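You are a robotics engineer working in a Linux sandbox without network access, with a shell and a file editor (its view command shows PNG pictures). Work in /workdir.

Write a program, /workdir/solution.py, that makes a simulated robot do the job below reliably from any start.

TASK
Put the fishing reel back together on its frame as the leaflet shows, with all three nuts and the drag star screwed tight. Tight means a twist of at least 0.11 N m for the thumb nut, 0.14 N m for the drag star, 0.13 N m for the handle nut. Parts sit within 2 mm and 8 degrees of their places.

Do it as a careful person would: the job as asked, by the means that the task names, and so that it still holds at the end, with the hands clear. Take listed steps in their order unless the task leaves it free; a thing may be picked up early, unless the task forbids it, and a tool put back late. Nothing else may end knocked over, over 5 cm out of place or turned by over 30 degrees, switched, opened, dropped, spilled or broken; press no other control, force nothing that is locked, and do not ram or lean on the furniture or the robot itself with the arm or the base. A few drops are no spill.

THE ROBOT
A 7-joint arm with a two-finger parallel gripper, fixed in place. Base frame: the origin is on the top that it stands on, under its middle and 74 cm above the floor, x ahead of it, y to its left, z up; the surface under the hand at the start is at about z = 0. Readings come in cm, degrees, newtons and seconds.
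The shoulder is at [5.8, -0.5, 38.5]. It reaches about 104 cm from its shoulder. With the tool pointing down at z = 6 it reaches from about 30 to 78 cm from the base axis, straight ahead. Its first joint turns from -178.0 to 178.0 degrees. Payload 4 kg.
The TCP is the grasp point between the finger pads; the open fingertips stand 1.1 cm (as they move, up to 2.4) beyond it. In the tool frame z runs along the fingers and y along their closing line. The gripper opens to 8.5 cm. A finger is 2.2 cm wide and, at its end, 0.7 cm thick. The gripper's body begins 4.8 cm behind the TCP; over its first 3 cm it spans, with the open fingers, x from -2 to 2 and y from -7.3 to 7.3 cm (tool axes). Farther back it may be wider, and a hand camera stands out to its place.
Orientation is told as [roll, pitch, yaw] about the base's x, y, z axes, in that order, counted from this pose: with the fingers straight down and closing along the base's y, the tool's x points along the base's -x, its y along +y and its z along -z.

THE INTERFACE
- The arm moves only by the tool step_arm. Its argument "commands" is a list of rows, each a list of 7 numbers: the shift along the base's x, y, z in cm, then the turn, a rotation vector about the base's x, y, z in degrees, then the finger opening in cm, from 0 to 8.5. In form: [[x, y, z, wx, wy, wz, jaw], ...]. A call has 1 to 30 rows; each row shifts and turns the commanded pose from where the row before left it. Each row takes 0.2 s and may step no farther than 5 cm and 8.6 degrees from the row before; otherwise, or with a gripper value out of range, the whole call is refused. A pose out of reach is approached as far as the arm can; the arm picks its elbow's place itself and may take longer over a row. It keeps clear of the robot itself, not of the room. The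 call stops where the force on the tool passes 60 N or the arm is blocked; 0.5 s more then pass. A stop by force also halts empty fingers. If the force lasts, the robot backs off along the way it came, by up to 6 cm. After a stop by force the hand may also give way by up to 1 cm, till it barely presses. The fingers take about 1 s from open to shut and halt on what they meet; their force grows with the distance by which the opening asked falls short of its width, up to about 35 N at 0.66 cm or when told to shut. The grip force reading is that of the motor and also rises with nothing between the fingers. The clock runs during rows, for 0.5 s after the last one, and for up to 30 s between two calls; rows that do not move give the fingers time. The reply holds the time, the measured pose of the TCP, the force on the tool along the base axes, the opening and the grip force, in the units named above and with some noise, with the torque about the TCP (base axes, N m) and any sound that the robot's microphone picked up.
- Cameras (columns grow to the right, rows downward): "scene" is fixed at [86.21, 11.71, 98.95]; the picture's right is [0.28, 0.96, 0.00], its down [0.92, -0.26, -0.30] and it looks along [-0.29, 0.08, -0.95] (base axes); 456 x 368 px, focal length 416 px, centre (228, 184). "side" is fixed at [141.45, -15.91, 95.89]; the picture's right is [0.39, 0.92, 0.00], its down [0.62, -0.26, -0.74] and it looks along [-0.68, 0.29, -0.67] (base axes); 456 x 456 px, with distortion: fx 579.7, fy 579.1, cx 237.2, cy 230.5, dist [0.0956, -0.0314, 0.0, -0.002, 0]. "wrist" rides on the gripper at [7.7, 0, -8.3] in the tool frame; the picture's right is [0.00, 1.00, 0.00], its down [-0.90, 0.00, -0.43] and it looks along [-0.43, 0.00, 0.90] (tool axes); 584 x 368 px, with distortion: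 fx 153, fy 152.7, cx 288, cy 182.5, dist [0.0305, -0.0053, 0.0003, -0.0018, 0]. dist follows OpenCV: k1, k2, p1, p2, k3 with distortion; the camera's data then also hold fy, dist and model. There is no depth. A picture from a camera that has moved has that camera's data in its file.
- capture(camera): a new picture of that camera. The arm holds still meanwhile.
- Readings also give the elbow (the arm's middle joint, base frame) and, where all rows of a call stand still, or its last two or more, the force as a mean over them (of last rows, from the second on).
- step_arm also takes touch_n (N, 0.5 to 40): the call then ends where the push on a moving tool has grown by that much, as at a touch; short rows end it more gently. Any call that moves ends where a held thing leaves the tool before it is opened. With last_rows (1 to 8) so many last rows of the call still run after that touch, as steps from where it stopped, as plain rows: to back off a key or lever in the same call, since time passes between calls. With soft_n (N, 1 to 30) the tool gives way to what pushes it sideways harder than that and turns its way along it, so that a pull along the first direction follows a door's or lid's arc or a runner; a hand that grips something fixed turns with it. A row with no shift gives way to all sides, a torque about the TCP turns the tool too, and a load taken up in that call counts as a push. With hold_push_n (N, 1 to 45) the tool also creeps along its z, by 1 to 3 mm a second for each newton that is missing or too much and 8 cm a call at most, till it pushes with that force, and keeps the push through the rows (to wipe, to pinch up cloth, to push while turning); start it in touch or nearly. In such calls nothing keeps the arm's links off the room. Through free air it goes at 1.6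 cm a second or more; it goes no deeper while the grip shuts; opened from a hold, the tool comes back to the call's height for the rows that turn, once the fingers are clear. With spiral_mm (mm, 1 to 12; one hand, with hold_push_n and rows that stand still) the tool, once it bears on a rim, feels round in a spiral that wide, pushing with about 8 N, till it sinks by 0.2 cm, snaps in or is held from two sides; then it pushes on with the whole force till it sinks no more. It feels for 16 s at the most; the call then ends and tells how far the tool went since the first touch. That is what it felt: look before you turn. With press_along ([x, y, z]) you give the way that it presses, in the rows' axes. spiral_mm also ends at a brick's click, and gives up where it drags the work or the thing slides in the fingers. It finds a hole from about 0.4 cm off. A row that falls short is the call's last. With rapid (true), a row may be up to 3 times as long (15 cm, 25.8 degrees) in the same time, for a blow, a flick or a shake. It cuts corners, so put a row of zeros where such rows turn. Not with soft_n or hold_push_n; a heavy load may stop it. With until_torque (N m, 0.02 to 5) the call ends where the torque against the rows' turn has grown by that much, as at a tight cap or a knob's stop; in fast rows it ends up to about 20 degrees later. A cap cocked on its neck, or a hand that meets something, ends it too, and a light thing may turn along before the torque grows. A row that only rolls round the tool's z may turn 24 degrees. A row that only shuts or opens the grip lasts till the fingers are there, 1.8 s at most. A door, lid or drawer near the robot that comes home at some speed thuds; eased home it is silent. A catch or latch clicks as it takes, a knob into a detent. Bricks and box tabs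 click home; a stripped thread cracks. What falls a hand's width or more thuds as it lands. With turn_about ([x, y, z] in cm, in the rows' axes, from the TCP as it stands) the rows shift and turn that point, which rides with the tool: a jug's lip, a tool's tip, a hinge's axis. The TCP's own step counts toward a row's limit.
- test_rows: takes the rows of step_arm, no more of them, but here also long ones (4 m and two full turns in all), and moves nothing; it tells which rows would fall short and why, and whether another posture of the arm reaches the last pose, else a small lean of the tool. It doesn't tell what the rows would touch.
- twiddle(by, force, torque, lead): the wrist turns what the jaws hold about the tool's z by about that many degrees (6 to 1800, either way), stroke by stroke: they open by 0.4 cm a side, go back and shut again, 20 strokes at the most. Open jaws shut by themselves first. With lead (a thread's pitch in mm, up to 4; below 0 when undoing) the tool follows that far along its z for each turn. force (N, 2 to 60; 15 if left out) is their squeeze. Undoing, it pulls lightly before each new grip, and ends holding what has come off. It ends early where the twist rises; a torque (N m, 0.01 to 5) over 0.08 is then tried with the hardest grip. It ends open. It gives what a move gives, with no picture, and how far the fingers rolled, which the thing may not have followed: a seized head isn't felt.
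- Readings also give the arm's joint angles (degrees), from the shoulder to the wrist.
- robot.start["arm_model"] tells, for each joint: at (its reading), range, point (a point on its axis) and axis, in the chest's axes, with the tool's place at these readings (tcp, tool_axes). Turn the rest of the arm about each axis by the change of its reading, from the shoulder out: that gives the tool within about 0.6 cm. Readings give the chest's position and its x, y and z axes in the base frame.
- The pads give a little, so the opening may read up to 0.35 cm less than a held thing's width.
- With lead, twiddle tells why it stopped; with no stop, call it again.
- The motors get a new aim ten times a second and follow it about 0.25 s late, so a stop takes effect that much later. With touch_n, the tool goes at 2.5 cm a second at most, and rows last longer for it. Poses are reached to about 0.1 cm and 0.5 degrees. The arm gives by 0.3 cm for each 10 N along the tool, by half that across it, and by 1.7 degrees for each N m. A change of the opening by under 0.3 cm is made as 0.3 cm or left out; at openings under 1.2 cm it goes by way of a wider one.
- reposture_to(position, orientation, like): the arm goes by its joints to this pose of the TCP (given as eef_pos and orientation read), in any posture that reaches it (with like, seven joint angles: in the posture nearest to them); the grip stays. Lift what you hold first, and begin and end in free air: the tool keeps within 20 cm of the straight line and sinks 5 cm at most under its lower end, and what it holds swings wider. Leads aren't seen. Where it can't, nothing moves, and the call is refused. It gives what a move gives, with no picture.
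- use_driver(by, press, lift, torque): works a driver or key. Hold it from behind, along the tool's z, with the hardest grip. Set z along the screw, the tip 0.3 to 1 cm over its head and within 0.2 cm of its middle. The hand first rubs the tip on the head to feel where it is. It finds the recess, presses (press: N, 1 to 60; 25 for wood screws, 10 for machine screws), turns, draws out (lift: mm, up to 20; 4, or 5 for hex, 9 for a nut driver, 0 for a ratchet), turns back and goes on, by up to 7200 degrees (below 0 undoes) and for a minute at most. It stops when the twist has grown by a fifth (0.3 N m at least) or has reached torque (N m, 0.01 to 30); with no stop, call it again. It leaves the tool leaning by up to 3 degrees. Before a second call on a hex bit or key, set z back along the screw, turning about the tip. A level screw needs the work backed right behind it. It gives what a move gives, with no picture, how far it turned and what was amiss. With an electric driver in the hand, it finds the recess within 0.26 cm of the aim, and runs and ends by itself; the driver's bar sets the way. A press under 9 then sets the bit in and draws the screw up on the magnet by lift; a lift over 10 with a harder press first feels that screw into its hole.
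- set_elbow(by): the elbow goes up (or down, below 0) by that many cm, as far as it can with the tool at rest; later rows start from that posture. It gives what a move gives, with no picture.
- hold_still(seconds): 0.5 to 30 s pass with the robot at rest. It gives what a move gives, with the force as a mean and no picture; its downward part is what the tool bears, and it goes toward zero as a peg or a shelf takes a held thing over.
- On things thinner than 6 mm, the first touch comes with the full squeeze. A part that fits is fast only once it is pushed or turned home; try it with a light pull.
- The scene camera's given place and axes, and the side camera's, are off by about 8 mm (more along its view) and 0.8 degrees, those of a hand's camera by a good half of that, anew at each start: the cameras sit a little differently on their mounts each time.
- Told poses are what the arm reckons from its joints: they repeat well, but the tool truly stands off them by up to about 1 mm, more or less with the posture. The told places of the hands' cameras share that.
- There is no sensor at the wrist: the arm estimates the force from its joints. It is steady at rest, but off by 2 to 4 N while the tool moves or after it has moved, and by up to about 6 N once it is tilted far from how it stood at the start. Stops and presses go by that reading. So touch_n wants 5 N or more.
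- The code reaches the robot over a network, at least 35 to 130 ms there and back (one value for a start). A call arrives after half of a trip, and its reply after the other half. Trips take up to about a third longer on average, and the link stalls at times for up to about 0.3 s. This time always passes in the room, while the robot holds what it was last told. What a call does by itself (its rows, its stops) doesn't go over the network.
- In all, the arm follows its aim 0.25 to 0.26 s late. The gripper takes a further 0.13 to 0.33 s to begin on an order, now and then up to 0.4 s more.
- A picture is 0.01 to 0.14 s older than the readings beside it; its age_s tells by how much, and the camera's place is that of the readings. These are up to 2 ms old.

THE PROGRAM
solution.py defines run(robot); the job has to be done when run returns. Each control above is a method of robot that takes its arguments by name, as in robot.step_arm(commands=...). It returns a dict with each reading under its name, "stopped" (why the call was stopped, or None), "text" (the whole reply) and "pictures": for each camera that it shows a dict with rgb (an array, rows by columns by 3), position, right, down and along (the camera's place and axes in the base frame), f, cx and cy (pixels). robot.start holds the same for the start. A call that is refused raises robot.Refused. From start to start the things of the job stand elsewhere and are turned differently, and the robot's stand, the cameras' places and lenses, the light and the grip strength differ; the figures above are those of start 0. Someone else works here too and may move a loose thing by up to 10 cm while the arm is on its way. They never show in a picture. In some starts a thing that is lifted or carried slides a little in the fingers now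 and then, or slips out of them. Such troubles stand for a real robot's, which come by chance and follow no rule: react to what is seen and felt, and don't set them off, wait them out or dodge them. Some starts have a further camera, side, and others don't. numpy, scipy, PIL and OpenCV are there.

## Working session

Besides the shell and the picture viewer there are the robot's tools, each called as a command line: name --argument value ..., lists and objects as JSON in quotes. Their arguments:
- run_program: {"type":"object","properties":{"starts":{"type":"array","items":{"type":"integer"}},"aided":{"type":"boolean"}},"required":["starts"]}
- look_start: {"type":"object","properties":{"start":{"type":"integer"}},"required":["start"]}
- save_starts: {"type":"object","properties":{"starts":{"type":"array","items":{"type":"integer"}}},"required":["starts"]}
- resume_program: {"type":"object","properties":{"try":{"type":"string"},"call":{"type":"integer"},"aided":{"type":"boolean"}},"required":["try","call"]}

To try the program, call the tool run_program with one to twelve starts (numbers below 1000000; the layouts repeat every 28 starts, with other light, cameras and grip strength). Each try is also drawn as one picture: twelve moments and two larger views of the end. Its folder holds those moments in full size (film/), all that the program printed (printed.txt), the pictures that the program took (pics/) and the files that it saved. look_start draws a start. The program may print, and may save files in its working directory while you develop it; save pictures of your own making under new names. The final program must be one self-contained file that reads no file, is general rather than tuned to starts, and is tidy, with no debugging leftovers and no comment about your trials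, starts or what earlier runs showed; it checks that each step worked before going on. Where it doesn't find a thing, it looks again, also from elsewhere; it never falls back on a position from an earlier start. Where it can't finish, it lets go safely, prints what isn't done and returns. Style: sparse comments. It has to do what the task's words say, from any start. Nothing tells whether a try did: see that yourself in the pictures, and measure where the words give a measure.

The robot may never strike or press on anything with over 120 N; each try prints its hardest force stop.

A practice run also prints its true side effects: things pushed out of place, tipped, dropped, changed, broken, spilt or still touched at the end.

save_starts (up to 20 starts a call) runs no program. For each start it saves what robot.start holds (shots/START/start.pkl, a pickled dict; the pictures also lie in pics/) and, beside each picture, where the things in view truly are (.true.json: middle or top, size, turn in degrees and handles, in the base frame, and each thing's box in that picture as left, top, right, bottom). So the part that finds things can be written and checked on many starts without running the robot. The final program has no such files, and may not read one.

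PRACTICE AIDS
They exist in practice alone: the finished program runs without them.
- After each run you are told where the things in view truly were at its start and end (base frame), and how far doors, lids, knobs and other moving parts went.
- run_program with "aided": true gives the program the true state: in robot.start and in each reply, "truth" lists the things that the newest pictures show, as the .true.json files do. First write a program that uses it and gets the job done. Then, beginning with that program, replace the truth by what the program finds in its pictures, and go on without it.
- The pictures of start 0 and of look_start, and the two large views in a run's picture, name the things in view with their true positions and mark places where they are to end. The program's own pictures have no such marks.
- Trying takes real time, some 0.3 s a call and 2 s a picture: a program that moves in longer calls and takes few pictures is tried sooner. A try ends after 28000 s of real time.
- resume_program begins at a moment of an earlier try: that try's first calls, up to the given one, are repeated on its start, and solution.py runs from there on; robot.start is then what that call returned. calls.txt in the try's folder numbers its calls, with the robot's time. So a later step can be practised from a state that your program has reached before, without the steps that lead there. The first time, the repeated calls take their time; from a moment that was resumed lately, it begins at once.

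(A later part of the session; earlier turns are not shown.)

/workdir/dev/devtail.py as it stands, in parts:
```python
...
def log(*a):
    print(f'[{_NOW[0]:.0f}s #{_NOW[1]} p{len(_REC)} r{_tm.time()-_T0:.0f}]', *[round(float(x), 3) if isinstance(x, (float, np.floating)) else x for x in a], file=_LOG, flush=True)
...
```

run_program --starts '[1,5,6,8,10,12,13,14,15,17,19,26]' --aided true

```text
start 1: the program ran to its end; ended at 1157 s after 471 calls; force stops 0; side effects: none; picture: runs/013_start1/film.png
truly, at the start (base frame, cm): line spool middle [44.7, 31.0, 4.1], turned -170.0 degrees; bridge plate middle [52.5, 60.2, 3.7], turned -137.0 degrees; pinion middle [17.5, 41.7, 0.7], turned 156.0 degrees; main gear middle [36.0, 63.7, 0.5], turned 85.0 degrees; drag washer middle [34.6, 53.3, 1.7], turned -68.0 degrees; drag sleeve middle [20.8, 26.4, 1.4], turned -158.0 degrees; side cover middle [29.8, 2.8, 1.9], turned -124.0 degrees; paddle handle middle [45.4, -10.4, 1.6], turned 53.0 degrees; thumb nut middle [20.8, 33.6, 0.8], turned -112.0 degrees; thumb nut middle [36.6, -9.4, 0.8], turned 126.0 degrees; drag star middle [18.1, 9.2, 0.5], turned -4.0 degrees; handle nut middle [33.2, 13.0, 0.9], turned 85.0 degrees; spool block middle [42.0, 44.0, 0.7], turned -90.0 degrees; washer peg middle [34.6, 53.3, 1.1], turned -68.0 degrees
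truly, at the end (base frame, cm): line spool middle [34.0, 25.1, 6.6], turned -140.0 degrees; bridge plate middle [33.5, 25.0, 12.1], turned -90.0 degrees; pinion middle [33.9, 25.0, 9.6], turned 110.0 degrees; main gear middle [31.2, 24.9, 9.4], turned 35.0 degrees; drag washer middle [31.2, 25.0, 10.1], turned -88.0 degrees; drag sleeve middle [31.3, 25.0, 11.6], turned -118.0 degrees; side cover middle [33.6, 24.9, 10.7], turned -90.0 degrees; paddle handle middle [45.4, -10.4, 1.6], turned 53.0 degrees; thumb nut middle [34.6, 28.6, 12.0], turned -158.0 degrees; thumb nut middle [34.6, 21.5, 12.0], turned -147.0 degrees; drag star middle [18.2, 8.0, 0.5], turned -12.0 degrees; handle nut middle [33.2, 13.0, 0.9], turned 85.0 degrees; spool block middle [42.0, 44.0, 0.7], turned -90.0 degrees
EXC py", line 1278, in complete
    raise last
  File "solution.py", line 1271, in complete
    if self.take(thing, seat):
       ~~~~~~~~~^^^^^^^^^^^^^
  File "solution.py", line 1154, in take
    raise Trouble(f'the grip missed the {thing.kind.name}')
<run_path>.Trouble: the grip missed the drag star

start 5: the program ran to its end; ended at 1280 s after 429 calls; force stops 0; side effects: none; picture: runs/013_start5/film.png
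truly, at the start (base frame, cm): line spool middle [34.0, 28.1, 4.1], turned -169.0 degrees; bridge plate middle [12.1, 47.1, 3.7], turned -145.0 degrees; pinion middle [47.4, 11.9, 0.7], turned 135.0 degrees; main gear middle [39.0, 16.9, 0.5], turned -32.0 degrees; drag washer middle [17.8, 28.2, 1.7], turned 9.0 degrees; drag sleeve middle [69.3, 20.1, 1.4], turned 24.0 degrees; side cover middle [56.0, 39.0, 1.9], turned -76.0 degrees; paddle handle middle [80.4, 43.4, 1.6], turned 44.0 degrees; thumb nut middle [65.6, 35.5, 0.8], turned 107.0 degrees; thumb nut middle [54.4, 19.2, 0.8], turned 174.0 degrees; drag star middle [83.2, 25.9, 0.5], turned 149.0 degrees; handle nut middle [73.9, 32.0, 0.9], turned 53.0 degrees; leaflet middle [42.2, 59.7, 13.3], turned 5.0 degrees
truly, at the end (base frame, cm): line spool middle [45.0, 29.0, 6.6], turned 161.0 degrees; bridge plate middle [45.0, 28.5, 12.1], turned 0.0 degrees; pinion middle [45.0, 29.0, 9.6], turned 0.0 degrees; main gear middle [45.0, 26.2, 9.4], turned 29.0 degrees; drag washer middle [45.0, 26.2, 10.1], turned -15.0 degrees; drag sleeve middle [45.1, 26.2, 11.6], turned 39.0 degrees; side cover middle [45.0, 28.6, 10.7], turned 0.0 degrees; paddle handle middle [45.0, 26.2, 15.5], turned 0.0 degrees; thumb nut middle [41.5, 29.6, 12.0], turned 46.0 degrees; thumb nut middle [48.6, 29.6, 12.0], turned -178.0 degrees; drag star middle [45.0, 26.2, 13.5], turned -176.0 degrees; handle nut middle [45.0, 26.2, 15.3], turned 25.0 degrees; spool block middle [26.0, 37.0, 0.7], turned 0.0 degrees; leaflet middle [42.2, 59.7, 13.3], turned 5.0 degrees; washer peg middle [17.8, 28.2, 1.1], turned 9.0 degrees
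all done

start 6: the program ran to its end; ended at 1294 s after 404 calls; force stops 0; side effects: none; picture: runs/013_start6/film.png
truly, at the start (base frame, cm): line spool middle [44.1, -3.1, 4.1], turned 180.0 degrees; bridge plate middle [57.3, -36.4, 3.7], turned -78.0 degrees; pinion middle [80.0, -9.7, 0.7], turned 59.0 degrees; main gear middle [73.3, -21.0, 0.5], turned 140.0 degrees; drag washer middle [76.9, -13.4, 1.7], turned 144.0 degrees; drag sleeve middle [32.5, 16.0, 1.4], turned -18.0 degrees; side cover middle [25.8, 29.4, 1.9], turned -31.0 degrees; paddle handle middle [71.3, 5.9, 1.6], turned -43.0 degrees; thumb nut middle [19.7, 5.3, 0.8], turned -39.0 degrees; thumb nut middle [63.0, -14.2, 0.8], turned -132.0 degrees; drag star middle [40.3, 18.0, 0.5], turned 52.0 degrees; handle nut middle [44.3, 10.0, 0.9], turned -8.0 degrees; leaflet middle [28.2, -23.5, 13.3], turned 140.0 degrees
truly, at the end (base frame, cm): line spool middle [57.3, -6.3, 6.6], turned 150.0 degrees; bridge plate middle [57.6, -6.1, 12.1], turned 135.0 degrees; pinion middle [57.3, -6.4, 9.6], turned -103.0 degrees; main gear middle [59.3, -4.5, 9.4], turned -170.0 degrees; drag washer middle [59.3, -4.5, 10.1], turned 158.0 degrees; drag sleeve middle [59.3, -4.5, 11.6], turned -81.0 degrees; side cover middle [57.5, -6.1, 10.7], turned 135.0 degrees; paddle handle middle [59.3, -4.4, 15.5], turned -45.0 degrees; thumb nut middle [59.4, -9.3, 12.0], turned 44.0 degrees; thumb nut middle [54.3, -4.3, 12.0], turned 33.0 degrees; drag star middle [59.3, -4.5, 13.5], turned 16.0 degrees; handle nut middle [59.3, -4.5, 15.3], turned -84.0 degrees; washer peg middle [76.9, -13.4, 1.1], turned 144.0 degrees; spool block middle [65.1, -25.5, 0.7],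 turned 135.0 degrees; leaflet middle [28.2, -23.5, 13.3], turned 140.0 degrees
all done

start 8: the program ran to its end; ended at 993 s after 385 calls; force stops 0; side effects: none; picture: runs/013_start8/film.png
truly, at the start (base frame, cm): line spool middle [12.5, 53.7, 4.1], turned 79.0 degrees; bridge plate middle [17.7, 24.7, 3.7], turned 101.0 degrees; pinion middle [29.3, 40.1, 0.7], turned 46.0 degrees; main gear middle [31.6, 23.8, 0.5], turned -155.0 degrees; drag washer middle [12.1, 36.8, 1.7], turned 30.0 degrees; drag sleeve middle [85.2, 24.7, 1.4], turned -59.0 degrees; side cover middle [58.0, 39.2, 1.9], turned 134.0 degrees; paddle handle middle [50.6, 15.8, 1.6], turned 49.0 degrees; thumb nut middle [52.8, 24.0, 0.8], turned -12.0 degrees; thumb nut middle [56.5, 29.8, 0.8], turned 0.0 degrees; drag star middle [81.1, 51.5, 0.5], turned -37.0 degrees; handle nut middle [63.7, 22.0, 0.9], turned 126.0 degrees
truly, at the end (base frame, cm): line spool middle [40.1, 34.0, 6.6], turned 4.0 degrees; bridge plate middle [40.0, 33.7, 12.1], turned 0.0 degrees; pinion middle [40.1, 34.1, 9.6], turned 96.0 degrees; main gear middle [40.0, 31.4, 9.4], turned -125.0 degrees; drag washer middle [40.0, 31.3, 10.1], turned 0.0 degrees; drag sleeve middle [40.0, 31.4, 11.6], turned -51.0 degrees; side cover middle [40.0, 33.6, 10.7], turned -1.0 degrees; paddle handle middle [50.6, 15.8, 1.6], turned 49.0 degrees; thumb nut middle [43.6, 34.6, 12.0], turned -10.0 degrees; thumb nut middle [36.5, 34.6, 12.0], turned -54.0 degrees; drag star middle [50.4, 33.9, 2.2], turned 69.0 degrees; handle nut middle [63.7, 22.0, 0.9], turned 126.0 degrees; leaflet middle [51.5, 63.6, 13.3], turned 7.0 degrees; spool block middle [21.0, 42.0, 0.7], turned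 0.0 degrees
EXC vel
    self.arm.travel(goal)
    ~~~~~~~~~~~~~~~^^^^^^
  File "solution.py", line 485, in travel
    self.swing(spot, joints)
    ~~~~~~~~~~^^^^^^^^^^^^^^
  File "solution.py", line 475, in swing
    raise Trouble('the arm fell short of its goal')
<run_path>.Trouble: the arm fell short of its goal

start 10: the program ran to its end; ended at 1247 s after 429 calls; force stops 0; side effects: none; picture: runs/013_start10/film.png
truly, at the start (base frame, cm): line spool middle [61.5, -9.0, 4.1], turned -152.0 degrees; bridge plate middle [16.8, -22.3, 3.7], turned -128.0 degrees; pinion middle [44.8, -20.1, 0.7], turned -19.0 degrees; main gear middle [52.3, -13.5, 0.5], turned 49.0 degrees; drag washer middle [40.2, -30.3, 1.7], turned 68.0 degrees; drag sleeve middle [39.1, -2.5, 1.4], turned 1.0 degrees; side cover middle [61.4, 9.4, 1.9], turned -49.0 degrees; paddle handle middle [67.6, 20.9, 1.6], turned 84.0 degrees; thumb nut middle [58.2, 24.4, 0.8], turned 32.0 degrees; thumb nut middle [74.8, 33.3, 0.8], turned 124.0 degrees; drag star middle [77.6, 0.4, 0.5], turned -61.0 degrees; handle nut middle [41.5, -12.0, 0.9], turned 91.0 degrees; spool block middle [31.1, -8.5, 0.7], turned 45.0 degrees; leaflet middle [34.6, 24.8, 13.3], turned 53.0 degrees; washer peg middle [40.2, -30.3, 1.1], turned 68.0 degrees
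truly, at the end (base frame, cm): line spool middle [50.2, -0.7, 6.6], turned -106.0 degrees; bridge plate middle [50.5, -1.0, 12.1], turned 45.0 degrees; pinion middle [50.2, -0.7, 9.6], turned -33.0 degrees; main gear middle [52.1, -2.7, 9.4], turned 33.0 degrees; drag washer middle [52.1, -2.7, 10.1], turned 94.0 degrees; drag sleeve middle [52.1, -2.6, 11.6], turned 11.0 degrees; side cover middle [50.5, -1.0, 10.7], turned 45.0 degrees; paddle handle middle [52.0, -2.7, 15.5], turned 17.0 degrees; thumb nut middle [52.3, 2.2, 12.1], turned 49.0 degrees; thumb nut middle [47.3, -2.8, 12.0], turned 79.0 degrees; drag star middle [52.1, -2.7, 13.5], turned -58.0 degrees; handle nut middle [52.1, -2.7, 15.3], turned 158.0 degrees; spool block middle [31.1, -8.5, 0.7], turned 45.0 degrees; leaflet middle [34.6, 24.8, 13.3], turned 53.0 degrees; washer peg middle [40.2, -30.3, 1.1], turned 68.0 degrees
all done

start 12: the program ran to its end; ended at 2826 s after 1071 calls; force stops 0; side effects: none; picture: runs/013_start12/film.png
truly, at the start (base frame, cm): line spool middle [50.0, 37.9, 4.1], turned -82.0 degrees; bridge plate middle [19.5, 52.7, 3.7], turned -90.0 degrees; pinion middle [34.4, 37.3, 0.7], turned -146.0 degrees; main gear middle [48.8, 18.4, 0.5], turned 157.0 degrees; drag washer middle [16.1, 34.6, 1.7], turned 15.0 degrees; drag sleeve middle [72.8, 11.7, 1.4], turned -71.0 degrees; side cover middle [47.4, 8.4, 1.9], turned 61.0 degrees; paddle handle middle [78.0, 38.5, 1.6], turned -128.0 degrees; thumb nut middle [86.6, 15.6, 0.8], turned -136.0 degrees; thumb nut middle [62.6, 23.8, 0.8], turned -8.0 degrees; drag star middle [60.0, 31.2, 0.5], turned 175.0 degrees; handle nut middle [32.0, 24.0, 0.9], turned -78.0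 degrees; spool block middle [26.0, 37.0, 0.7], turned 0.0 degrees; leaflet middle [49.3, 61.5, 13.3], turned -6.0 degrees; washer peg middle [16.1, 34.6, 1.1], turned 15.0 degrees
truly, at the end (base frame, cm): line spool middle [45.0, 29.0, 6.6], turned -112.0 degrees; bridge plate middle [45.1, 28.6, 12.1], turned 0.0 degrees; main gear middle [45.0, 26.2, 9.4], turned -83.0 degrees; drag washer middle [45.0, 26.2, 10.1], turned -15.0 degrees; drag sleeve middle [45.1, 26.2, 11.6], turned -56.0 degrees; side cover middle [45.0, 28.6, 10.7], turned -1.0 degrees; paddle handle middle [63.4, 35.0, 0.9], turned -74.0 degrees; thumb nut middle [48.6, 29.6, 12.0], turned -137.0 degrees; thumb nut middle [41.5, 29.6, 12.0], turned -59.0 degrees; drag star middle [45.1, 26.2, 13.5], turned -177.0 degrees; handle nut middle [32.0, 24.0, 0.9], turned -78.0 degrees
EXC , in complete
    if self.take(thing, seat):
       ~~~~~~~~~^^^^^^^^^^^^^
  File "solution.py", line 1133, in take
    above = self.locate(thing)
  File "solution.py", line 1129, in locate
    raise Trouble(f'the {thing.kind.name} was not found')
<run_path>.Trouble: the paddle handle was not found

start 13: the program ran to its end; ended at 1238 s after 423 calls; force stops 0; side effects: none; picture: runs/013_start13/film.png
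truly, at the start (base frame, cm): line spool middle [37.4, 42.8, 4.1], turned -70.0 degrees; bridge plate middle [-0.7, 37.2, 3.7], turned 79.0 degrees; pinion middle [29.8, 18.9, 0.7], turned -57.0 degrees; main gear middle [28.8, 41.7, 0.5], turned 137.0 degrees; drag washer middle [16.8, 34.7, 1.7], turned -1.0 degrees; drag sleeve middle [72.9, 38.7, 1.4], turned -50.0 degrees; side cover middle [59.8, 39.5, 1.9], turned 7.0 degrees; paddle handle middle [61.4, 9.2, 1.6], turned 68.0 degrees; thumb nut middle [44.1, 22.7, 0.8], turned 89.0 degrees; thumb nut middle [52.6, 26.0, 0.8], turned -100.0 degrees; drag star middle [67.2, 19.1, 0.5], turned -174.0 degrees; handle nut middle [32.8, 26.5, 0.9], turned -169.0 degrees; spool block middle [21.0, 42.0, 0.7], turned 0.0 degrees; washer peg middle [16.8, 34.7, 1.1], turned -1.0 degrees; leaflet middle [49.5, 64.6, 13.3], turned 3.0 degrees
truly, at the end (base frame, cm): line spool middle [40.0, 33.9, 6.6], turned -115.0 degrees; bridge plate middle [39.9, 33.6, 12.1], turned -1.0 degrees; pinion middle [40.0, 34.0, 9.6], turned -46.0 degrees; main gear middle [39.9, 31.3, 9.4], turned 136.0 degrees; drag washer middle [39.8, 31.3, 10.1], turned -29.0 degrees; drag sleeve middle [40.0, 31.3, 11.6], turned -43.0 degrees; side cover middle [40.1, 33.6, 10.7], turned 1.0 degrees; paddle handle middle [39.9, 31.2, 15.5], turned -180.0 degrees; thumb nut middle [36.5, 34.6, 12.0], turned 161.0 degrees; thumb nut middle [43.6, 34.6, 12.0], turned -112.0 degrees; drag star middle [39.9, 31.3, 13.5], turned -146.0 degrees; handle nut middle [39.9, 31.3, 15.3], turned 121.0 degrees; spool block middle [21.0, 42.0, 0.7], turned 0.0 degrees; washer peg middle [16.8, 34.7, 1.1], turned -1.0 degrees; leaflet middle [49.5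, 64.6, 13.3], turned 3.0 degrees
all done

start 14: the program ran to its end; ended at 1259 s after 423 calls; force stops 0; side effects: none; picture: runs/013_start14/film.png
truly, at the start (base frame, cm): line spool middle [38.3, 30.0, 4.1], turned -60.0 degrees; bridge plate middle [39.8, 17.9, 3.7], turned -135.0 degrees; pinion middle [43.3, 42.3, 0.7], turned 156.0 degrees; main gear middle [27.9, 12.8, 0.5], turned -149.0 degrees; drag washer middle [22.6, 36.0, 1.7], turned 22.0 degrees; drag sleeve middle [48.2, 48.0, 1.4], turned 94.0 degrees; side cover middle [68.3, 19.9, 1.9], turned -4.0 degrees; paddle handle middle [71.5, 43.8, 1.6], turned 23.0 degrees; thumb nut middle [37.8, 37.3, 0.8], turned 53.0 degrees; thumb nut middle [52.0, 41.6, 0.8], turned 51.0 degrees; drag star middle [82.8, 16.8, 0.5], turned -130.0 degrees; handle nut middle [79.2, 24.4, 0.9], turned -62.0 degrees; spool block middle [31.0, 42.0, 0.7], turned 0.0 degrees
truly, at the end (base frame, cm): line spool middle [50.0, 34.0, 6.6], turned -90.0 degrees; bridge plate middle [50.0, 33.5, 12.1], turned 0.0 degrees; main gear middle [50.0, 31.2, 9.4], turned -88.0 degrees; drag washer middle [50.0, 31.2, 10.1], turned 3.0 degrees; drag sleeve middle [50.1, 31.2, 11.6], turned 80.0 degrees; side cover middle [50.1, 33.7, 10.7], turned 0.0 degrees; paddle handle middle [50.1, 31.3, 15.5], turned 0.0 degrees; thumb nut middle [46.5, 34.6, 12.0], turned -30.0 degrees; thumb nut middle [53.6, 34.6, 12.0], turned 141.0 degrees; drag star middle [50.0, 31.2, 13.5], turned -102.0 degrees; handle nut middle [50.0, 31.2, 15.3], turned -64.0 degrees; spool block middle [31.0, 42.0, 0.7], turned 0.0 degrees; washer peg middle [22.6, 36.0, 1.1], turned 22.0 degrees; leaflet middle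 [53.8, 66.9, 13.3], turned -1.0 degrees
all done

start 15: the program ran to its end; ended at 1275 s after 423 calls; force stops 0; side effects: none; picture: runs/013_start15/film.png
truly, at the start (base frame, cm): line spool middle [53.6, 35.3, 4.1], turned 89.0 degrees; bridge plate middle [15.3, 34.4, 3.7], turned -152.0 degrees; pinion middle [39.4, 40.0, 0.7], turned -158.0 degrees; main gear middle [38.9, 32.6, 0.5], turned 170.0 degrees; drag washer middle [13.7, 22.4, 1.7], turned 15.0 degrees; drag sleeve middle [84.6, 21.5, 1.4], turned 45.0 degrees; side cover middle [57.0, -1.1, 1.9], turned 72.0 degrees; paddle handle middle [72.2, 6.5, 1.6], turned -140.0 degrees; thumb nut middle [48.6, 7.5, 0.8], turned 32.0 degrees; thumb nut middle [46.0, 35.7, 0.8], turned 12.0 degrees; drag star middle [71.2, 31.3, 0.5], turned -96.0 degrees; handle nut middle [29.8, 14.8, 0.9], turned 17.0 degrees
truly, at the end (base frame, cm): line spool middle [50.0, 24.0, 6.6], turned 75.0 degrees; bridge plate middle [49.9, 23.6, 12.1], turned 0.0 degrees; pinion middle [50.0, 24.0, 9.6], turned -83.0 degrees; main gear middle [50.0, 21.3, 9.4], turned -144.0 degrees; drag washer middle [50.0, 21.2, 10.1], turned -102.0 degrees; drag sleeve middle [50.0, 21.2, 11.6], turned -2.0 degrees; side cover middle [50.1, 23.6, 10.7], turned 0.0 degrees; paddle handle middle [49.8, 21.2, 15.5], turned 180.0 degrees; thumb nut middle [46.4, 24.6, 12.0], turned -4.0 degrees; thumb nut middle [53.5, 24.6, 12.0], turned -23.0 degrees; drag star middle [49.9, 21.2, 13.5], turned -86.0 degrees; handle nut middle [49.9, 21.2, 15.3], turned -4.0 degrees; spool block middle [31.0, 32.0, 0.7], turned 0.0 degrees; leaflet middle [49.5, 55.4, 13.3], turned 5.0 degrees
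all done

start 17: the program ran to its end; ended at 1244 s after 409 calls; force stops 0; side effects: none; picture: runs/013_start17/film.png
truly, at the start (base frame, cm): line spool middle [62.8, 49.3, 4.1], turned -149.0 degrees; bridge plate middle [78.5, 19.4, 3.7], turned 41.0 degrees; pinion middle [40.0, 21.1, 0.7], turned -94.0 degrees; main gear middle [40.3, 47.8, 0.5], turned -77.0 degrees; drag washer middle [78.2, 47.7, 1.7], turned 143.0 degrees; drag sleeve middle [10.4, 37.9, 1.4], turned 81.0 degrees; side cover middle [30.0, 52.2, 1.9], turned -69.0 degrees; paddle handle middle [28.7, 31.1, 1.6], turned 175.0 degrees; thumb nut middle [27.0, 41.1, 0.8], turned 22.0 degrees; thumb nut middle [13.1, 48.7, 0.8], turned 175.0 degrees; drag star middle [3.9, 43.8, 0.5], turned 116.0 degrees; handle nut middle [60.3, 35.5, 0.9], turned -136.0 degrees; leaflet middle [41.7, 4.1, 13.3], turned -174.0 degrees
truly, at the end (base frame, cm): line spool middle [45.0, 36.1, 6.6], turned -164.0 degrees; bridge plate middle [45.1, 36.4, 12.1], turned 179.0 degrees; pinion middle [45.0, 36.0, 9.6], turned -5.0 degrees; main gear middle [45.1, 38.8, 9.4], turned -48.0 degrees; drag washer middle [45.1, 38.7, 10.1], turned -141.0 degrees; drag sleeve middle [45.1, 38.7, 11.6], turned 10.0 degrees; side cover middle [44.9, 36.4, 10.7], turned 179.0 degrees; paddle handle middle [45.0, 38.7, 15.5], turned 180.0 degrees; thumb nut middle [48.5, 35.4, 12.0], turned -59.0 degrees; thumb nut middle [41.4, 35.4, 12.0], turned 118.0 degrees; drag star middle [45.1, 38.7, 13.5], turned 32.0 degrees; handle nut middle [45.1, 38.7, 15.3], turned -154.0 degrees; spool block middle [64.0, 28.0, 0.7], turned -180.0 degrees; leaflet middle [41.7, 4.1, 13.3], turned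 -174.0 degrees; washer peg middle [78.2, 47.7, 1.1], turned 143.0 degrees
all done

start 19: the program ran to its end; ended at 2943 s after 1112 calls; force stops 0; side effects: none; picture: runs/013_start19/film.png
truly, at the start (base frame, cm): line spool middle [20.0, 34.0, 4.6], turned 12.0 degrees; bridge plate middle [2.6, 42.6, 3.7], turned 116.0 degrees; pinion middle [30.6, 29.3, 0.7], turned 97.0 degrees; main gear middle [34.5, 21.5, 0.5], turned -74.0 degrees; drag washer middle [17.4, 18.0, 1.7], turned -37.0 degrees; drag sleeve middle [39.0, 49.0, 1.4], turned -22.0 degrees; side cover middle [51.3, 46.3, 1.9], turned 163.0 degrees; paddle handle middle [53.8, 19.9, 1.6], turned 141.0 degrees; thumb nut middle [42.5, 42.7, 0.8], turned 83.0 degrees; thumb nut middle [57.0, 30.9, 0.8], turned 56.0 degrees; drag star middle [64.7, 23.9, 0.5], turned 161.0 degrees; handle nut middle [25.2, 49.0, 0.9], turned -29.0 degrees; spool block middle [20.0, 34.0, 0.7], turned 12.0 degrees; leaflet middle [40.0, 63.9, 13.3], turned 0.0 degrees; washer peg middle [17.4, 18.0, 1.1], turned -37.0 degrees
truly, at the end (base frame, cm): line spool middle [40.0, 34.0, 6.6], turned -43.0 degrees; bridge plate middle [40.0, 33.6, 12.1], turned 0.0 degrees; pinion middle [40.1, 34.0, 9.6], turned 53.0 degrees; main gear middle [40.0, 31.2, 9.4], turned -17.0 degrees; drag washer middle [40.0, 31.2, 10.1], turned 0.0 degrees; drag sleeve middle [40.1, 31.2, 11.6], turned -36.0 degrees; side cover middle [40.0, 33.6, 10.7], turned 1.0 degrees; paddle handle middle [39.4, 49.9, 0.9], turned -180.0 degrees; thumb nut middle [36.5, 34.6, 12.0], turned -31.0 degrees; thumb nut middle [43.6, 34.6, 12.0], turned 42.0 degrees; drag star middle [40.0, 31.2, 13.5],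 turned -178.0 degrees; handle nut middle [25.2, 49.0, 0.9], turned -29.0 degrees
EXC , in complete
    if self.take(thing, seat):
       ~~~~~~~~~^^^^^^^^^^^^^
  File "solution.py", line 1133, in take
    above = self.locate(thing)
  File "solution.py", line 1129, in locate
    raise Trouble(f'the {thing.kind.name} was not found')
<run_path>.Trouble: the paddle handle was not found

start 26: the program ran to its end; ended at 1077 s after 366 calls; force stops 0; side effects: surf crank is still touched; picture: runs/013_start26/film.png
truly, at the start (base frame, cm): line spool middle [64.1, 30.0, 4.1], turned -136.0 degrees; bridge plate middle [50.1, 29.8, 3.7], turned 134.0 degrees; pinion middle [66.0, 13.8, 0.7], turned 113.0 degrees; main gear middle [63.6, 2.1, 0.5], turned 62.0 degrees; drag washer middle [69.4, 34.3, 1.7], turned -139.0 degrees; drag sleeve middle [67.4, 18.2, 1.4], turned -128.0 degrees; side cover middle [31.8, -20.0, 1.9], turned 132.0 degrees; paddle handle middle [14.9, 6.1, 1.6], turned -50.0 degrees; thumb nut middle [43.3, 17.4, 0.8], turned 141.0 degrees; thumb nut middle [44.2, 11.9, 0.8], turned 23.0 degrees; drag star middle [45.3, -1.7, 0.5], turned 49.0 degrees; handle nut middle [59.6, 20.9, 0.9], turned -138.0 degrees; washer peg middle [69.4, 34.3, 1.1], turned -139.0 degrees
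truly, at the end (base frame, cm): line spool middle [55.8, 7.8, 6.6], turned -136.0 degrees; bridge plate middle [55.5, 8.1, 12.1], turned -135.0 degrees; pinion middle [55.8, 7.8, 9.6], turned -175.0 degrees; main gear middle [53.9, 9.8, 9.4], turned 31.0 degrees; drag washer middle [53.9, 9.8, 10.1], turned -179.0 degrees; drag sleeve middle [53.9, 9.8, 11.6], turned -143.0 degrees; side cover middle [55.6, 8.0, 10.7], turned -134.0 degrees; paddle handle middle [14.9, 6.1, 2.7], turned -50.0 degrees; thumb nut middle [53.8, 4.8, 12.0], turned 121.0 degrees; thumb nut middle [58.8, 9.9, 12.0], turned -8.0 degrees; drag star middle [53.9, 9.7, 13.5], turned 62.0 degrees; handle nut middle [59.6, 20.9, 0.9], turned -138.0 degrees
EXC egs = self.route(goal, dict(opening=min(self.width, 8.5), load=self.load))
                        ~~~~~~~~~~^^^^^^^^^^^^^^^^^^^^^^^^^^^^^^^^^^^^^^^^^^^^^^^^^^^^^^^^^^
  File "solution.py", line 460, in route
    raise Trouble('no clear way for the arm')
<run_path>.Trouble: no clear way for the arm
```

```bash
cd /workdir; for i in 1 5 6 8 10 12 13 14 15 17 19 26; do echo "== $i $(tail -1 runs/013_start$i/log.txt | cut -c1-30)"; grep -E "TROUBLE|SEEK|DROPPED|SPIRAL|STAGE" runs/013_start$i/log.txt | cut -c1-130 | head -12; done; grep -v '   \. ' runs/013_start10/log.txt | sed -n '16,200p' | cut -c1-150 | tail -42
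```

```text
== 1 
[179s #80 p25 r337] SPIRAL bridge plate -0.013
[268s #138 p37 r533] SPIRAL main gear -0.2
[290s #158 p42 r574] TROUBLE the hand cannot bring the drag washer to its seat
[290s #158 p42 r575] STAGE drag washer [27.93 46.06  0.  ]
[313s #176 p44 r610] TROUBLE the grip missed the drag washer
[328s #190 p46 r631] TROUBLE the grip missed the drag washer
[342s #202 p48 r648] TROUBLE the grip missed the drag washer
[933s #379 p82 r1664] TROUBLE the grip missed the drag star
[968s #395 p84 r1695] TROUBLE the grip missed the drag star
[1000s #407 p86 r1727] TROUBLE the grip missed the drag star
[1034s #421 p88 r1760] TROUBLE the grip missed the drag star
[1067s #435 p90 r1794] TROUBLE the grip missed the drag star
== 5 [1280s #429 p96 r2981]    . st
[846s #315 p73 r1536] TROUBLE the drag star has moved
[848s #317 p74 r1540] SEEK drag star [83.24 25.83  0.  ]
== 6 [1294s #404 p91 r3210]    . st
[276s #135 p37 r572] SPIRAL main gear -0.15
[357s #181 p49 r809] SPIRAL drag sleeve -0.4
[925s #316 p75 r1907] SPIRAL drag star -0.039
[1059s #353 p82 r2320] SPIRAL paddle handle -0.051
[1094s #381 p88 r2415] SPIRAL handle nut -0.2
== 8 
[638s #278 p68 r1117] SPIRAL thumb nut -0.078
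[860s #311 p73 r1493] TROUBLE the grip missed the drag star
[881s #325 p75 r1516] TROUBLE the grip missed the drag star
[901s #336 p77 r1538] TROUBLE the grip missed the drag star
[924s #350 p79 r1564] TROUBLE the grip missed the drag star
[938s #356 p81 r1579] TROUBLE the drag star has moved
[964s #369 p83 r1606] TROUBLE the grip missed the drag star
[987s #383 p86 r1631] STAGE drag star [55.   27.98  0.  ]
[992s #385 p86 r1638] TROUBLE the arm fell short of its goal
== 10 [1247s #429 p96 r3198]    . st
[379s #231 p59 r674] TROUBLE the grip missed the thumb nut
[382s #234 p60 r677] SEEK thumb nut [74.8  33.41  0.  ]
[870s #334 p80 r1895] SPIRAL drag star -0.069
[1018s #377 p87 r2315] SPIRAL paddle handle -0.01
[1057s #408 p93 r2418] SPIRAL handle nut 0.01
== 12 
[977s #355 p81 r1821] DROPPED paddle handle
[977s #355 p81 r1821] SEEK paddle handle [57.6  32.11 18.88]
[1025s #371 p89 r1876] TROUBLE the paddle handle slipped out
[1029s #373 p90 r1881] SEEK paddle handle [62.69 35.08  0.  ]
[1294s #477 p140 r2192] TROUBLE the paddle handle was not found
[1546s #576 p188 r2490] TROUBLE the paddle handle was not found
[1799s #675 p236 r2784] TROUBLE the paddle handle was not found
[2050s #774 p284 r3054] TROUBLE the paddle handle was not found
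[2309s #873 p332 r3335] TROUBLE the paddle handle was not found
[2566s #972 p380 r3619] TROUBLE the paddle handle was not found
[2826s #1071 p428 r3912] TROUBLE the paddle handle was not found
== 13 [1238s #422 p91 r2985]    . st
[324s #195 p49 r634] SPIRAL drag sleeve -0.042
[835s #329 p75 r1604] SPIRAL drag star -0.02
[1038s #399 p88 r2143] SPIRAL handle nut -0.017
== 14 [1259s #423 p91 r2950]    . st
[274s #131 p37 r500] SPIRAL main gear -0.02
[893s #334 p75 r1684] SPIRAL drag star 0.011
== 15 [1275s #423 p91 r2873]    . st
[206s #84 p25 r439] SPIRAL bridge plate -0.002
[286s #137 p37 r567] SPIRAL main gear -0.001
[1042s #371 p82 r2027] SPIRAL paddle handle 0.059
== 17 [1244s #409 p91 r3065]    . st
[279s #156 p43 r517] SPIRAL drag washer 0.271
[331s #181 p49 r706] SPIRAL drag sleeve -0.119
[861s #318 p75 r1698] SPIRAL drag star -0.009
[1003s #355 p82 r2130] SPIRAL paddle handle 0.019
[1044s #386 p88 r2242] SPIRAL handle nut 0.02
== 19 
[197s #81 p25 r417] SPIRAL bridge plate 0.191
[340s #174 p47 r671] TROUBLE the drag sleeve has moved
[342s #176 p48 r676] SEEK drag sleeve [39.01 49.02  0.  ]
[1064s #365 p86 r2075] DROPPED paddle handle
[1064s #365 p86 r2075] SEEK paddle handle [41.31 30.91 27.23]
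[1160s #403 p104 r2201] TROUBLE the paddle handle slipped out
[1411s #505 p152 r2526] TROUBLE the paddle handle was not found
[1665s #606 p200 r2854] TROUBLE the paddle handle was not found
[1916s #707 p248 r3155] TROUBLE the paddle handle was not found
[2172s #809 p296 r3463] TROUBLE the paddle handle was not found
[2429s #910 p344 r3780] TROUBLE the paddle handle was not found
[2685s #1011 p392 r4093] TROUBLE the paddle handle was not found
== 26 
[193s #78 p25 r384] SPIRAL bridge plate 0.058
[334s #160 p43 r693] SPIRAL drag washer 0.221
[386s #190 p49 r871] SPIRAL drag sleeve -0.079
[1052s #348 p80 r2168] TROUBLE the paddle handle has moved
[1062s #354 p82 r2181] TROUBLE the paddle handle has moved
[1077s #366 p85 r2201] STAGE paddle handle [40.81 19.7   0.  ]
[1077s #366 p85 r2201] TROUBLE no clear way for the arm
[1077s #366 p85 r2201] STAGE paddle handle [40.81 19.7   0.  ]
[1077s #366 p85 r2202] TROUBLE no clear way for the arm
[1077s #366 p85 r2202] STAGE paddle handle [40.81 19.7   0.  ]
[1077s #366 p85 r2202] TROUBLE no clear way for the arm
[1077s #366 p85 r2203] STAGE paddle handle [40.81 19.7   0.  ]
[635s #291 p73 r1221] feel hover thumb nut [-0.05  0.    0.  ] 0.0 score 0.043 foot [52.33  2.27 14.15]
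[641s #296 p73 r1229] foot thumb nut -0.04
[641s #297 p74 r1230] feel in thumb nut [ 0.    0.02 -0.  ] 0.0 score 0.061 foot [52.22  2.33 11.76]
[703s #313 p75 r1313] twiddled thumb nut -0.271 0.058 None [-0.07, -0.03, 0.06]
[761s #314 p75 r1412] twiddled thumb nut -0.601 0.056 None [0.09, 0.13, 0.07]
[836s #315 p75 r1812] twiddled thumb nut -0.711 0.08 it turns too hard, or the strokes slip, at about 0.14 N m [-0.08, -0.16, 0.01]
[837s #317 p76 r1815] DONE thumb nut
[841s #319 p77 r1820] confirm drag star [77.68  0.51  0.  ] moved 0.143 up 1.0 score 0.719
[841s #319 p77 r1820] grasp drag star direct True tilt 0.0 opening 5.28 of 12 r 71.686
[846s #322 p78 r1825] confirm drag star [77.69  0.48  0.  ] moved 0.03 up 1.0 score 0.711
[851s #326 p79 r1831] feel grip drag star [0.01 0.06 0.  ] -0.354 score 0.661 foot [77.69  0.48  0.  ]
[860s #331 p80 r1845] feel hover drag star [-0.17  0.03 -0.  ] 1.24 score 0.331 foot [52.22 -2.63 16.89]
[863s #333 p80 r1851] foot drag star 2.23
[870s #334 p80 r1895] SPIRAL drag star -0.069
[871s #335 p80 r1900] foot drag star -0.069
[871s #336 p81 r1901] feel in drag star [0.12 0.   0.  ] -1.602 score 0.105 foot [51.89 -2.62 13.33]
[935s #350 p82 r2101] twiddled drag star -0.24 0.081 None [0.04, -0.08, 0.07]
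[978s #351 p82 r2242] twiddled drag star -0.36 0.131 the twist at the wrist rose to the torque asked for [-0.11, -0.07, 0.03]
[980s #353 p83 r2245] DONE drag star
[986s #356 p84 r2253] confirm paddle handle [67.58 21.    0.  ] moved 0.036 up 1.0 score 0.712
[986s #356 p84 r2253] grasp paddle handle direct True tilt 0.0 opening 2.88 of 12 r 65.056
[993s #359 p85 r2260] confirm paddle handle [67.57 20.97  0.  ] moved 0.029 up 1.0 score 0.721
[1000s #366 p86 r2267] feel grip paddle handle [-0.09 -0.09 -0.  ] -0.045 score 0.609 foot [67.57 20.97  0.  ]
[1008s #371 p87 r2279] feel hover paddle handle [-0.04  0.07  0.  ] 0.152 score 0.402 foot [52.26 -2.64 16.91]
[1013s #376 p87 r2289] foot paddle handle 1.74
[1018s #377 p87 r2315] SPIRAL paddle handle -0.01
[1019s #378 p87 r2322] foot paddle handle -0.02
[1019s #379 p88 r2324] feel in paddle handle [-0.09  0.08  0.  ] -0.438 score 0.362 foot [51.8  -2.66 13.88]
[1022s #383 p89 r2333] DONE paddle handle
[1028s #387 p90 r2340] confirm handle nut [ 41.52 -12.     0.  ] moved 0.077 up 1.0 score 0.572
[1028s #387 p90 r2341] grasp handle nut direct True tilt 0.0 opening 3.17 of 13 r 37.498
[1032s #390 p91 r2346] confirm handle nut [ 41.53 -11.99   0.  ] moved 0.012 up 1.0 score 0.611
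[1039s #397 p92 r2353] feel grip handle nut [ 0.04  0.05 -0.  ] 0.0 score 0.414 foot [ 41.53 -11.99   0.  ]
[1047s #402 p93 r2371] feel hover handle nut [-0.07 -0.09 -0.  ] 0.0 score 0.182 foot [52.23 -2.58 16.86]
[1052s #407 p93 r2383] foot handle nut 0.67
[1057s #408 p93 r2418] SPIRAL handle nut 0.01
[1058s #409 p93 r2426] foot handle nut 0.01
[1058s #410 p94 r2428] feel in handle nut [-0.01  0.09  0.  ] 0.0 score 0.159 foot [52.05 -2.51 15.01]
[1118s #424 p95 r2661] twiddled handle nut -0.3 0.179 None [-0.1, -0.02, -0.05]
[1175s #425 p95 r2889] twiddled handle nut -0.56 0.157 None [-0.25, 0.04, 0.04]
[1244s #426 p95 r3194] twiddled handle nut -0.76 0.132 the twist at the wrist rose to the torque asked for [0.0, 0.07, -0.05]
[1246s #428 p96 r3197] DONE handle nut
```

```bash
cd /workdir; for i in 1 5 6 8 10 12 13 14 15 17 19 26; do echo "== $i"; grep -E "\. twid" runs/013_start$i/log.txt | python -c "
import sys,re
out=[]
for l in sys.stdin:
    t=re.search(r\"'torque': ([\d.]+)\",l)[1]; a=re.search(r'rolled: ([\d.-]+)',l)[1]; s=re.search(r'strokes: (\d+)',l)[1]; st=re.search(r'stopped: ([^\']*)',l); snd=re.search(r'sound[^\']*',l)
    out.append(f'{t}:{a[:-2]}/{s}'+(' ['+st[1].replace('the twist at the wrist rose to the torque asked for','OK').replace('it turns too hard, or the strokes slip, at about','SLIP')+'] |' if st else '')+(snd[0] if snd else ''))
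print(' '.join(out))"; done; grep -E "\. twid" runs/013_start10/log.txt | sed -n '6p;8p' | cut -c1-600
```

```text
== 1
0.18:720/5 0.18:720/5 0.18:720/5 0.18:17/2 [OK] | 0.18:720/5 0.18:720/6 0.18:720/6 0.18:48/2 [OK] |
== 5
0.18:720/6 0.18:720/6 0.18:720/6 0.18:53/2 [OK] | 0.18:720/5 0.18:720/5 0.18:720/5 0.18:18/2 [OK] | 0.22:720/6 0.22:350/5 [OK] | 0.2:720/6 0.2:720/6 0.2:720/7 0.2:2/2 [OK] |
== 6
0.18:720/5 0.18:720/6 0.18:720/6 0.18:244/7 [OK] | 0.18:720/5 0.18:720/5 0.18:687/6 [OK] | 0.22:720/5 0.22:337/4 [OK] | 0.2:720/6 0.2:720/6 0.2:688/7 [OK] |
== 8
0.18:720/6 0.18:720/6 0.18:720/6 0.18:11/2 [OK] | 0.18:720/5 0.18:720/5 0.18:720/5 0.18:2/2 [OK] |
== 10
0.18:720/5 0.18:720/5 0.18:720/5 0.18:12/2 [OK] | 0.18:720/5 0.18:720/5 0.18:623/8 [SLIP 0.14 N m] | 0.22:720/5 0.22:351/4 [OK] | 0.2:720/5 0.2:720/5 0.2:689/6 [OK] |
== 12
0.18:720/6 0.18:720/6 0.18:720/6 0.18:12/2 [OK] | 0.18:720/6 0.18:720/6 0.18:677/6 [OK] | 0.22:720/5 0.22:346/4 [OK] |
== 13
0.18:720/5 0.18:720/6 0.18:720/6 0.18:12/2 [OK] | 0.18:720/5 0.18:720/5 0.18:687/6 [OK] | 0.22:720/5 0.22:342/4 [OK] | 0.2:720/5 0.2:720/5 0.2:682/6 [OK] |
== 14
0.18:720/6 0.18:720/6 0.18:720/6 0.18:46/2 [OK] | 0.18:720/5 0.18:720/6 0.18:720/6 0.18:2/2 [OK] | 0.22:720/5 0.22:322/4 [OK] | 0.2:720/6 0.2:720/6 0.2:650/6 [OK] |
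== 15
0.18:720/6 0.18:720/6 0.18:720/6 0.18:11/2 [OK] | 0.18:720/5 0.18:720/5 0.18:720/5 0.18:11/2 [OK] | 0.22:720/5 0.22:352/4 [OK] | 0.2:720/5 0.2:720/5 0.2:681/6 [OK] |
== 17
0.18:720/6 0.18:720/6 0.18:720/6 0.18:18/2 [OK] | 0.18:720/5 0.18:720/5 0.18:720/5 0.18:49/2 [OK] | 0.22:720/5 0.22:322/4 [OK] | 0.2:720/6 0.2:720/6 0.2:690/7 [SLIP 0.18 N m] |
== 19
0.18:720/6 0.18:720/6 0.18:720/6 0.18:21/2 [OK] | 0.18:720/5 0.18:720/5 0.18:720/5 0.18:36/2 [OK] | 0.22:720/5 0.22:346/4 [OK] |
== 26
0.18:720/5 0.18:720/5 0.18:720/5 0.18:12/2 [OK] | 0.18:720/5 0.18:720/5 0.18:720/5 0.18:22/2 [OK] | 0.22:720/5 0.22:332/4 [OK] |
[761s #314 p75 r1412]    . twid 0 {'by': 720, 'torque': 0.18, 'lead': 0.8} p [52.28, 2.35, 13.94] o [0.5, -0.5, 44.0] F [1.1, -1.6, -1.6] w 2.73 g 0.1 q [26, 45, 36, 104, -38, 44, -105] ['mean force: [1.07, -1.64, -1.56]', 'fingers rolled: 720.0', 'strokes: 5']
[935s #350 p82 r2101]    . twid 0 {'by': 720, 'torque': 0.22, 'lead': 1.25} p [52.16, -2.57, 15.55] o [-0.2, 0.5, 0.8] F [0.0, -1.0, -0.6] w 6.28 g 0.1 q [27, 47, 48, 103, -44, 51, -138] ['mean force: [0.09, -1.06, -0.65]', 'fingers rolled: 720.0', 'strokes: 5']
```

```bash
cd /workdir; python - <<'E'
import re,numpy as np,collections
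np.set_printoptions(precision=2,suppress=True,linewidth=200)
S=collections.defaultdict(list)
for i in (1,5,6,8,10,12,13,14,15,17,19,26):
    for l in open(f'runs/013_start{i}/log.txt'):
        m=re.search(r'feel (\w+) ([a-z ]+) \[(.*?)\] (\S+) score (\S+)',l)
        if m: S[m[2],m[1]].append([*map(float,m[3].split()[:2]),float(m[4]),float(m[5])])
        m=re.search(r'\] foot ([a-z ]+) (\S+)',l)
        if m: S[m[1],'foot'].append(float(m[2]))
for k,a in S.items():
    a=np.array(a)
    if k[1]=='foot': print(k,a)
    elif k[1]!='in': print(k,'x',a[:,0],'y sd',a[:,1].std().round(2),'yaw',a[:,2].round(1) if a[:,2].any() else '','score',a[:,3].min().round(2),np.median(a[:,3]).round(2))
E
```

```text
('line spool', 'grip') x [-0.07  0.01 -0.    0.03  0.01 -0.02 -0.02  0.05 -0.04 -0.05 -0.06  0.02] y sd 0.06 yaw  score 0.38 0.51
('line spool', 'hover') x [ 0.06  0.   -0.01 -0.14 -0.09 -0.09 -0.03 -0.08  0.01  0.01 -0.12  0.02] y sd 0.05 yaw  score 0.21 0.36
('line spool', 'foot') [ 0.01 -0.01 -0.01  0.03 -0.02  0.01 -0.01 -0.02  0.03 -0.01  0.13  0.01]
('bridge plate', 'grip') x [ 0.03  0.   -0.01  0.02 -0.02  0.03  0.02  0.02 -0.03 -0.01 -0.    0.01] y sd 0.07 yaw [ 1.   1.4 -0.6 -1.2 -0.4  0.4  0.1  0.6  0.4 -0.8 -0.6  1.7] score 0.36 0.6
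('bridge plate', 'hover') x [ 0.05  0.08 -0.07 -0.11 -0.14 -0.05 -0.02  0.11 -0.07 -0.03  0.06  0.07] y sd 0.1 yaw [-0.1 -0.2  0.8  0.7  0.2 -0.3  0.2 -0.6 -0.9  0.5  0.2 -1. ] score 0.22 0.47
('bridge plate', 'foot') [ 2.69 -0.01 -0.    0.   -0.01  0.01 -0.02 -0.01 -0.01  2.68 -0.   -0.02  2.22  0.18  2.7   0.06]
('pinion', 'grip') x [-0.02  0.03  0.02  0.    0.05  0.04  0.06  0.05 -0.01 -0.01  0.01 -0.  ] y sd 0.07 yaw  score 0.16 0.32
('pinion', 'hover') x [-0.08  0.05 -0.06 -0.   -0.07 -0.03 -0.03  0.04 -0.12 -0.01  0.03  0.03] y sd 0.07 yaw  score 0.07 0.19
('pinion', 'foot') [ 0.   -0.02 -0.04 -0.03 -0.02  0.   -0.03 -0.01  0.02  0.    0.   -0.02]
('main gear', 'grip') x [-0.02 -0.    0.02 -0.05  0.02  0.01 -0.02  0.05 -0.04  0.   -0.01 -0.02] y sd 0.05 yaw  score 0.48 0.63
('main gear', 'hover') x [-0.04 -0.01 -0.01 -0.03 -0.01  0.08 -0.03  0.07 -0.05 -0.03  0.07  0.05] y sd 0.05 yaw  score 0.26 0.49
('main gear', 'foot') [ 3.88 -0.21  0.    4.9  -0.15 -0.01 -0.03 -0.03 -0.01  3.91 -0.02  3.91 -0.   -0.02 -0.   -0.  ]
('drag washer', 'grip') x [ 0.12  0.03  0.1   0.11  0.18  0.08  0.09  0.17  0.18  0.13 -0.    0.13  0.2 ] y sd 0.04 yaw  score 0.43 0.56
('drag washer', 'hover') x [ 0.03 -0.05 -0.   -0.16  0.09 -0.06 -0.11 -0.06 -0.19  0.    0.02  0.03] y sd 0.05 yaw  score 0.14 0.44
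('drag washer', 'foot') [0.24 0.27 0.3  0.28 0.38 0.25 0.31 0.23 0.2  2.86 0.27 0.32 2.9  0.22]
('drag sleeve', 'grip') x [-0.06  0.    0.   -0.01  0.    0.01 -0.03 -0.09 -0.08  0.01 -0.06 -0.03] y sd 0.1 yaw  score 0.19 0.38
('drag sleeve', 'hover') x [-0.04 -0.01 -0.02 -0.04 -0.01 -0.04  0.13  0.07  0.09  0.04 -0.01  0.04] y sd 0.09 yaw  score 0.07 0.18
('drag sleeve', 'foot') [-0.01 -0.01  2.21 -0.4  -0.02 -0.02 -0.    2.28 -0.04 -0.01  0.03  2.24 -0.12 -0.03  2.28 -0.05]
('side cover', 'grip') x [-0.09 -0.03 -0.03  0.   -0.01  0.02  0.04  0.03 -0.02  0.01 -0.04  0.  ] y sd 0.05 yaw [ 1.1  0.7  0.1 -0.2 -1.3  0.  -1.  -0.1 -0.1  1.4 -0.1  0.1] score 0.52 0.6
('side cover', 'hover') x [ 0.02  0.05 -0.   -0.08 -0.   -0.08 -0.02 -0.   -0.08 -0.15  0.04  0.02] y sd 0.09 yaw [-0.7 -0.5  0.1  0.6  1.   1.1  0.3  0.8  0.1 -1.1 -1.  -1.3] score 0.31 0.38
('side cover', 'foot') [-0.01  0.01  0.16 -0.02  0.1  -0.01  0.1  -0.02  0.01  0.12  0.09  0.06]
('thumb nut', 'grip') x [-0.01 -0.09  0.01 -0.    0.05  0.02 -0.01  0.02  0.    0.03  0.01 -0.03  0.09  0.   -0.01 -0.    0.   -0.01  0.02 -0.01 -0.04  0.02 -0.03 -0.02] y sd 0.05 yaw  score 0.17 0.5
('thumb nut', 'hover') x [-0.01  0.04 -0.   -0.06 -0.14 -0.1  -0.07 -0.04  0.01 -0.05 -0.04  0.05 -0.06 -0.02 -0.01  0.11 -0.08  0.01 -0.09 -0.   -0.   -0.02  0.01 -0.04] y sd 0.05 yaw  score 0.04 0.12
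('thumb nut', 'foot') [-0.02 -0.06  0.02 -0.04 -0.05 -0.02 -0.04  0.52 -0.08 -0.09 -0.04 -0.02  0.02  0.   -0.01  0.   -0.03 -0.04  0.   -0.02 -0.05 -0.02 -0.03 -0.05 -0.03]
('drag star', 'grip') x [-0.03 -0.03  0.04  0.01 -0.01 -0.    0.    0.03 -0.01 -0.1   0.03] y sd 0.07 yaw [-1.8 -0.1  1.8 -0.4  0.2 -0.6  1.  -0.7  0.   0.   0. ] score 0.47 0.62
('drag star', 'hover') x [ 0.09  0.05 -0.17 -0.01  0.01  0.15 -0.04  0.03 -0.04 -0.1 ] y sd 0.05 yaw [-0.2  0.6  1.2 -0.5 -0.8 -0.9 -0.5  1.4  0.1  0.6] score 0.25 0.33
('drag star', 'foot') [ 0.05  0.48 -0.04  2.23 -0.07 -0.03  0.48 -0.02  0.47  0.01  0.05  0.46 -0.01 -0.01  0.01]
('paddle handle', 'grip') x [-0.03 -0.06 -0.09 -0.03  0.04 -0.04 -0.06 -0.15 -0.1   0.02] y sd 0.05 yaw [ 0.1 -0.4 -0.   0.1 -0.2  0.2  0.6  0.  -0.2  0.1] score 0.5 0.62
('paddle handle', 'hover') x [ 0.04 -0.22 -0.04 -0.12 -0.   -0.2  -0.17] y sd 0.04 yaw [-0.   0.8  0.2 -0.4 -0.1 -0.4  0.3] score 0.19 0.28
('paddle handle', 'foot') [ 0.05  1.73 -0.05  1.74 -0.02  0.02  0.04  1.84  0.06  1.77  0.02]
('handle nut', 'grip') x [-0.   -0.04  0.04 -0.1   0.02 -0.02 -0.03] y sd 0.07 yaw  score 0.35 0.41
('handle nut', 'hover') x [ 0.01  0.08 -0.07  0.22 -0.   -0.04  0.07] y sd 0.06 yaw  score 0.16 0.18
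('handle nut', 'foot') [ 0.05  0.66 -0.2   0.67  0.01  0.66 -0.02  0.05 -0.    0.69  0.02]
```

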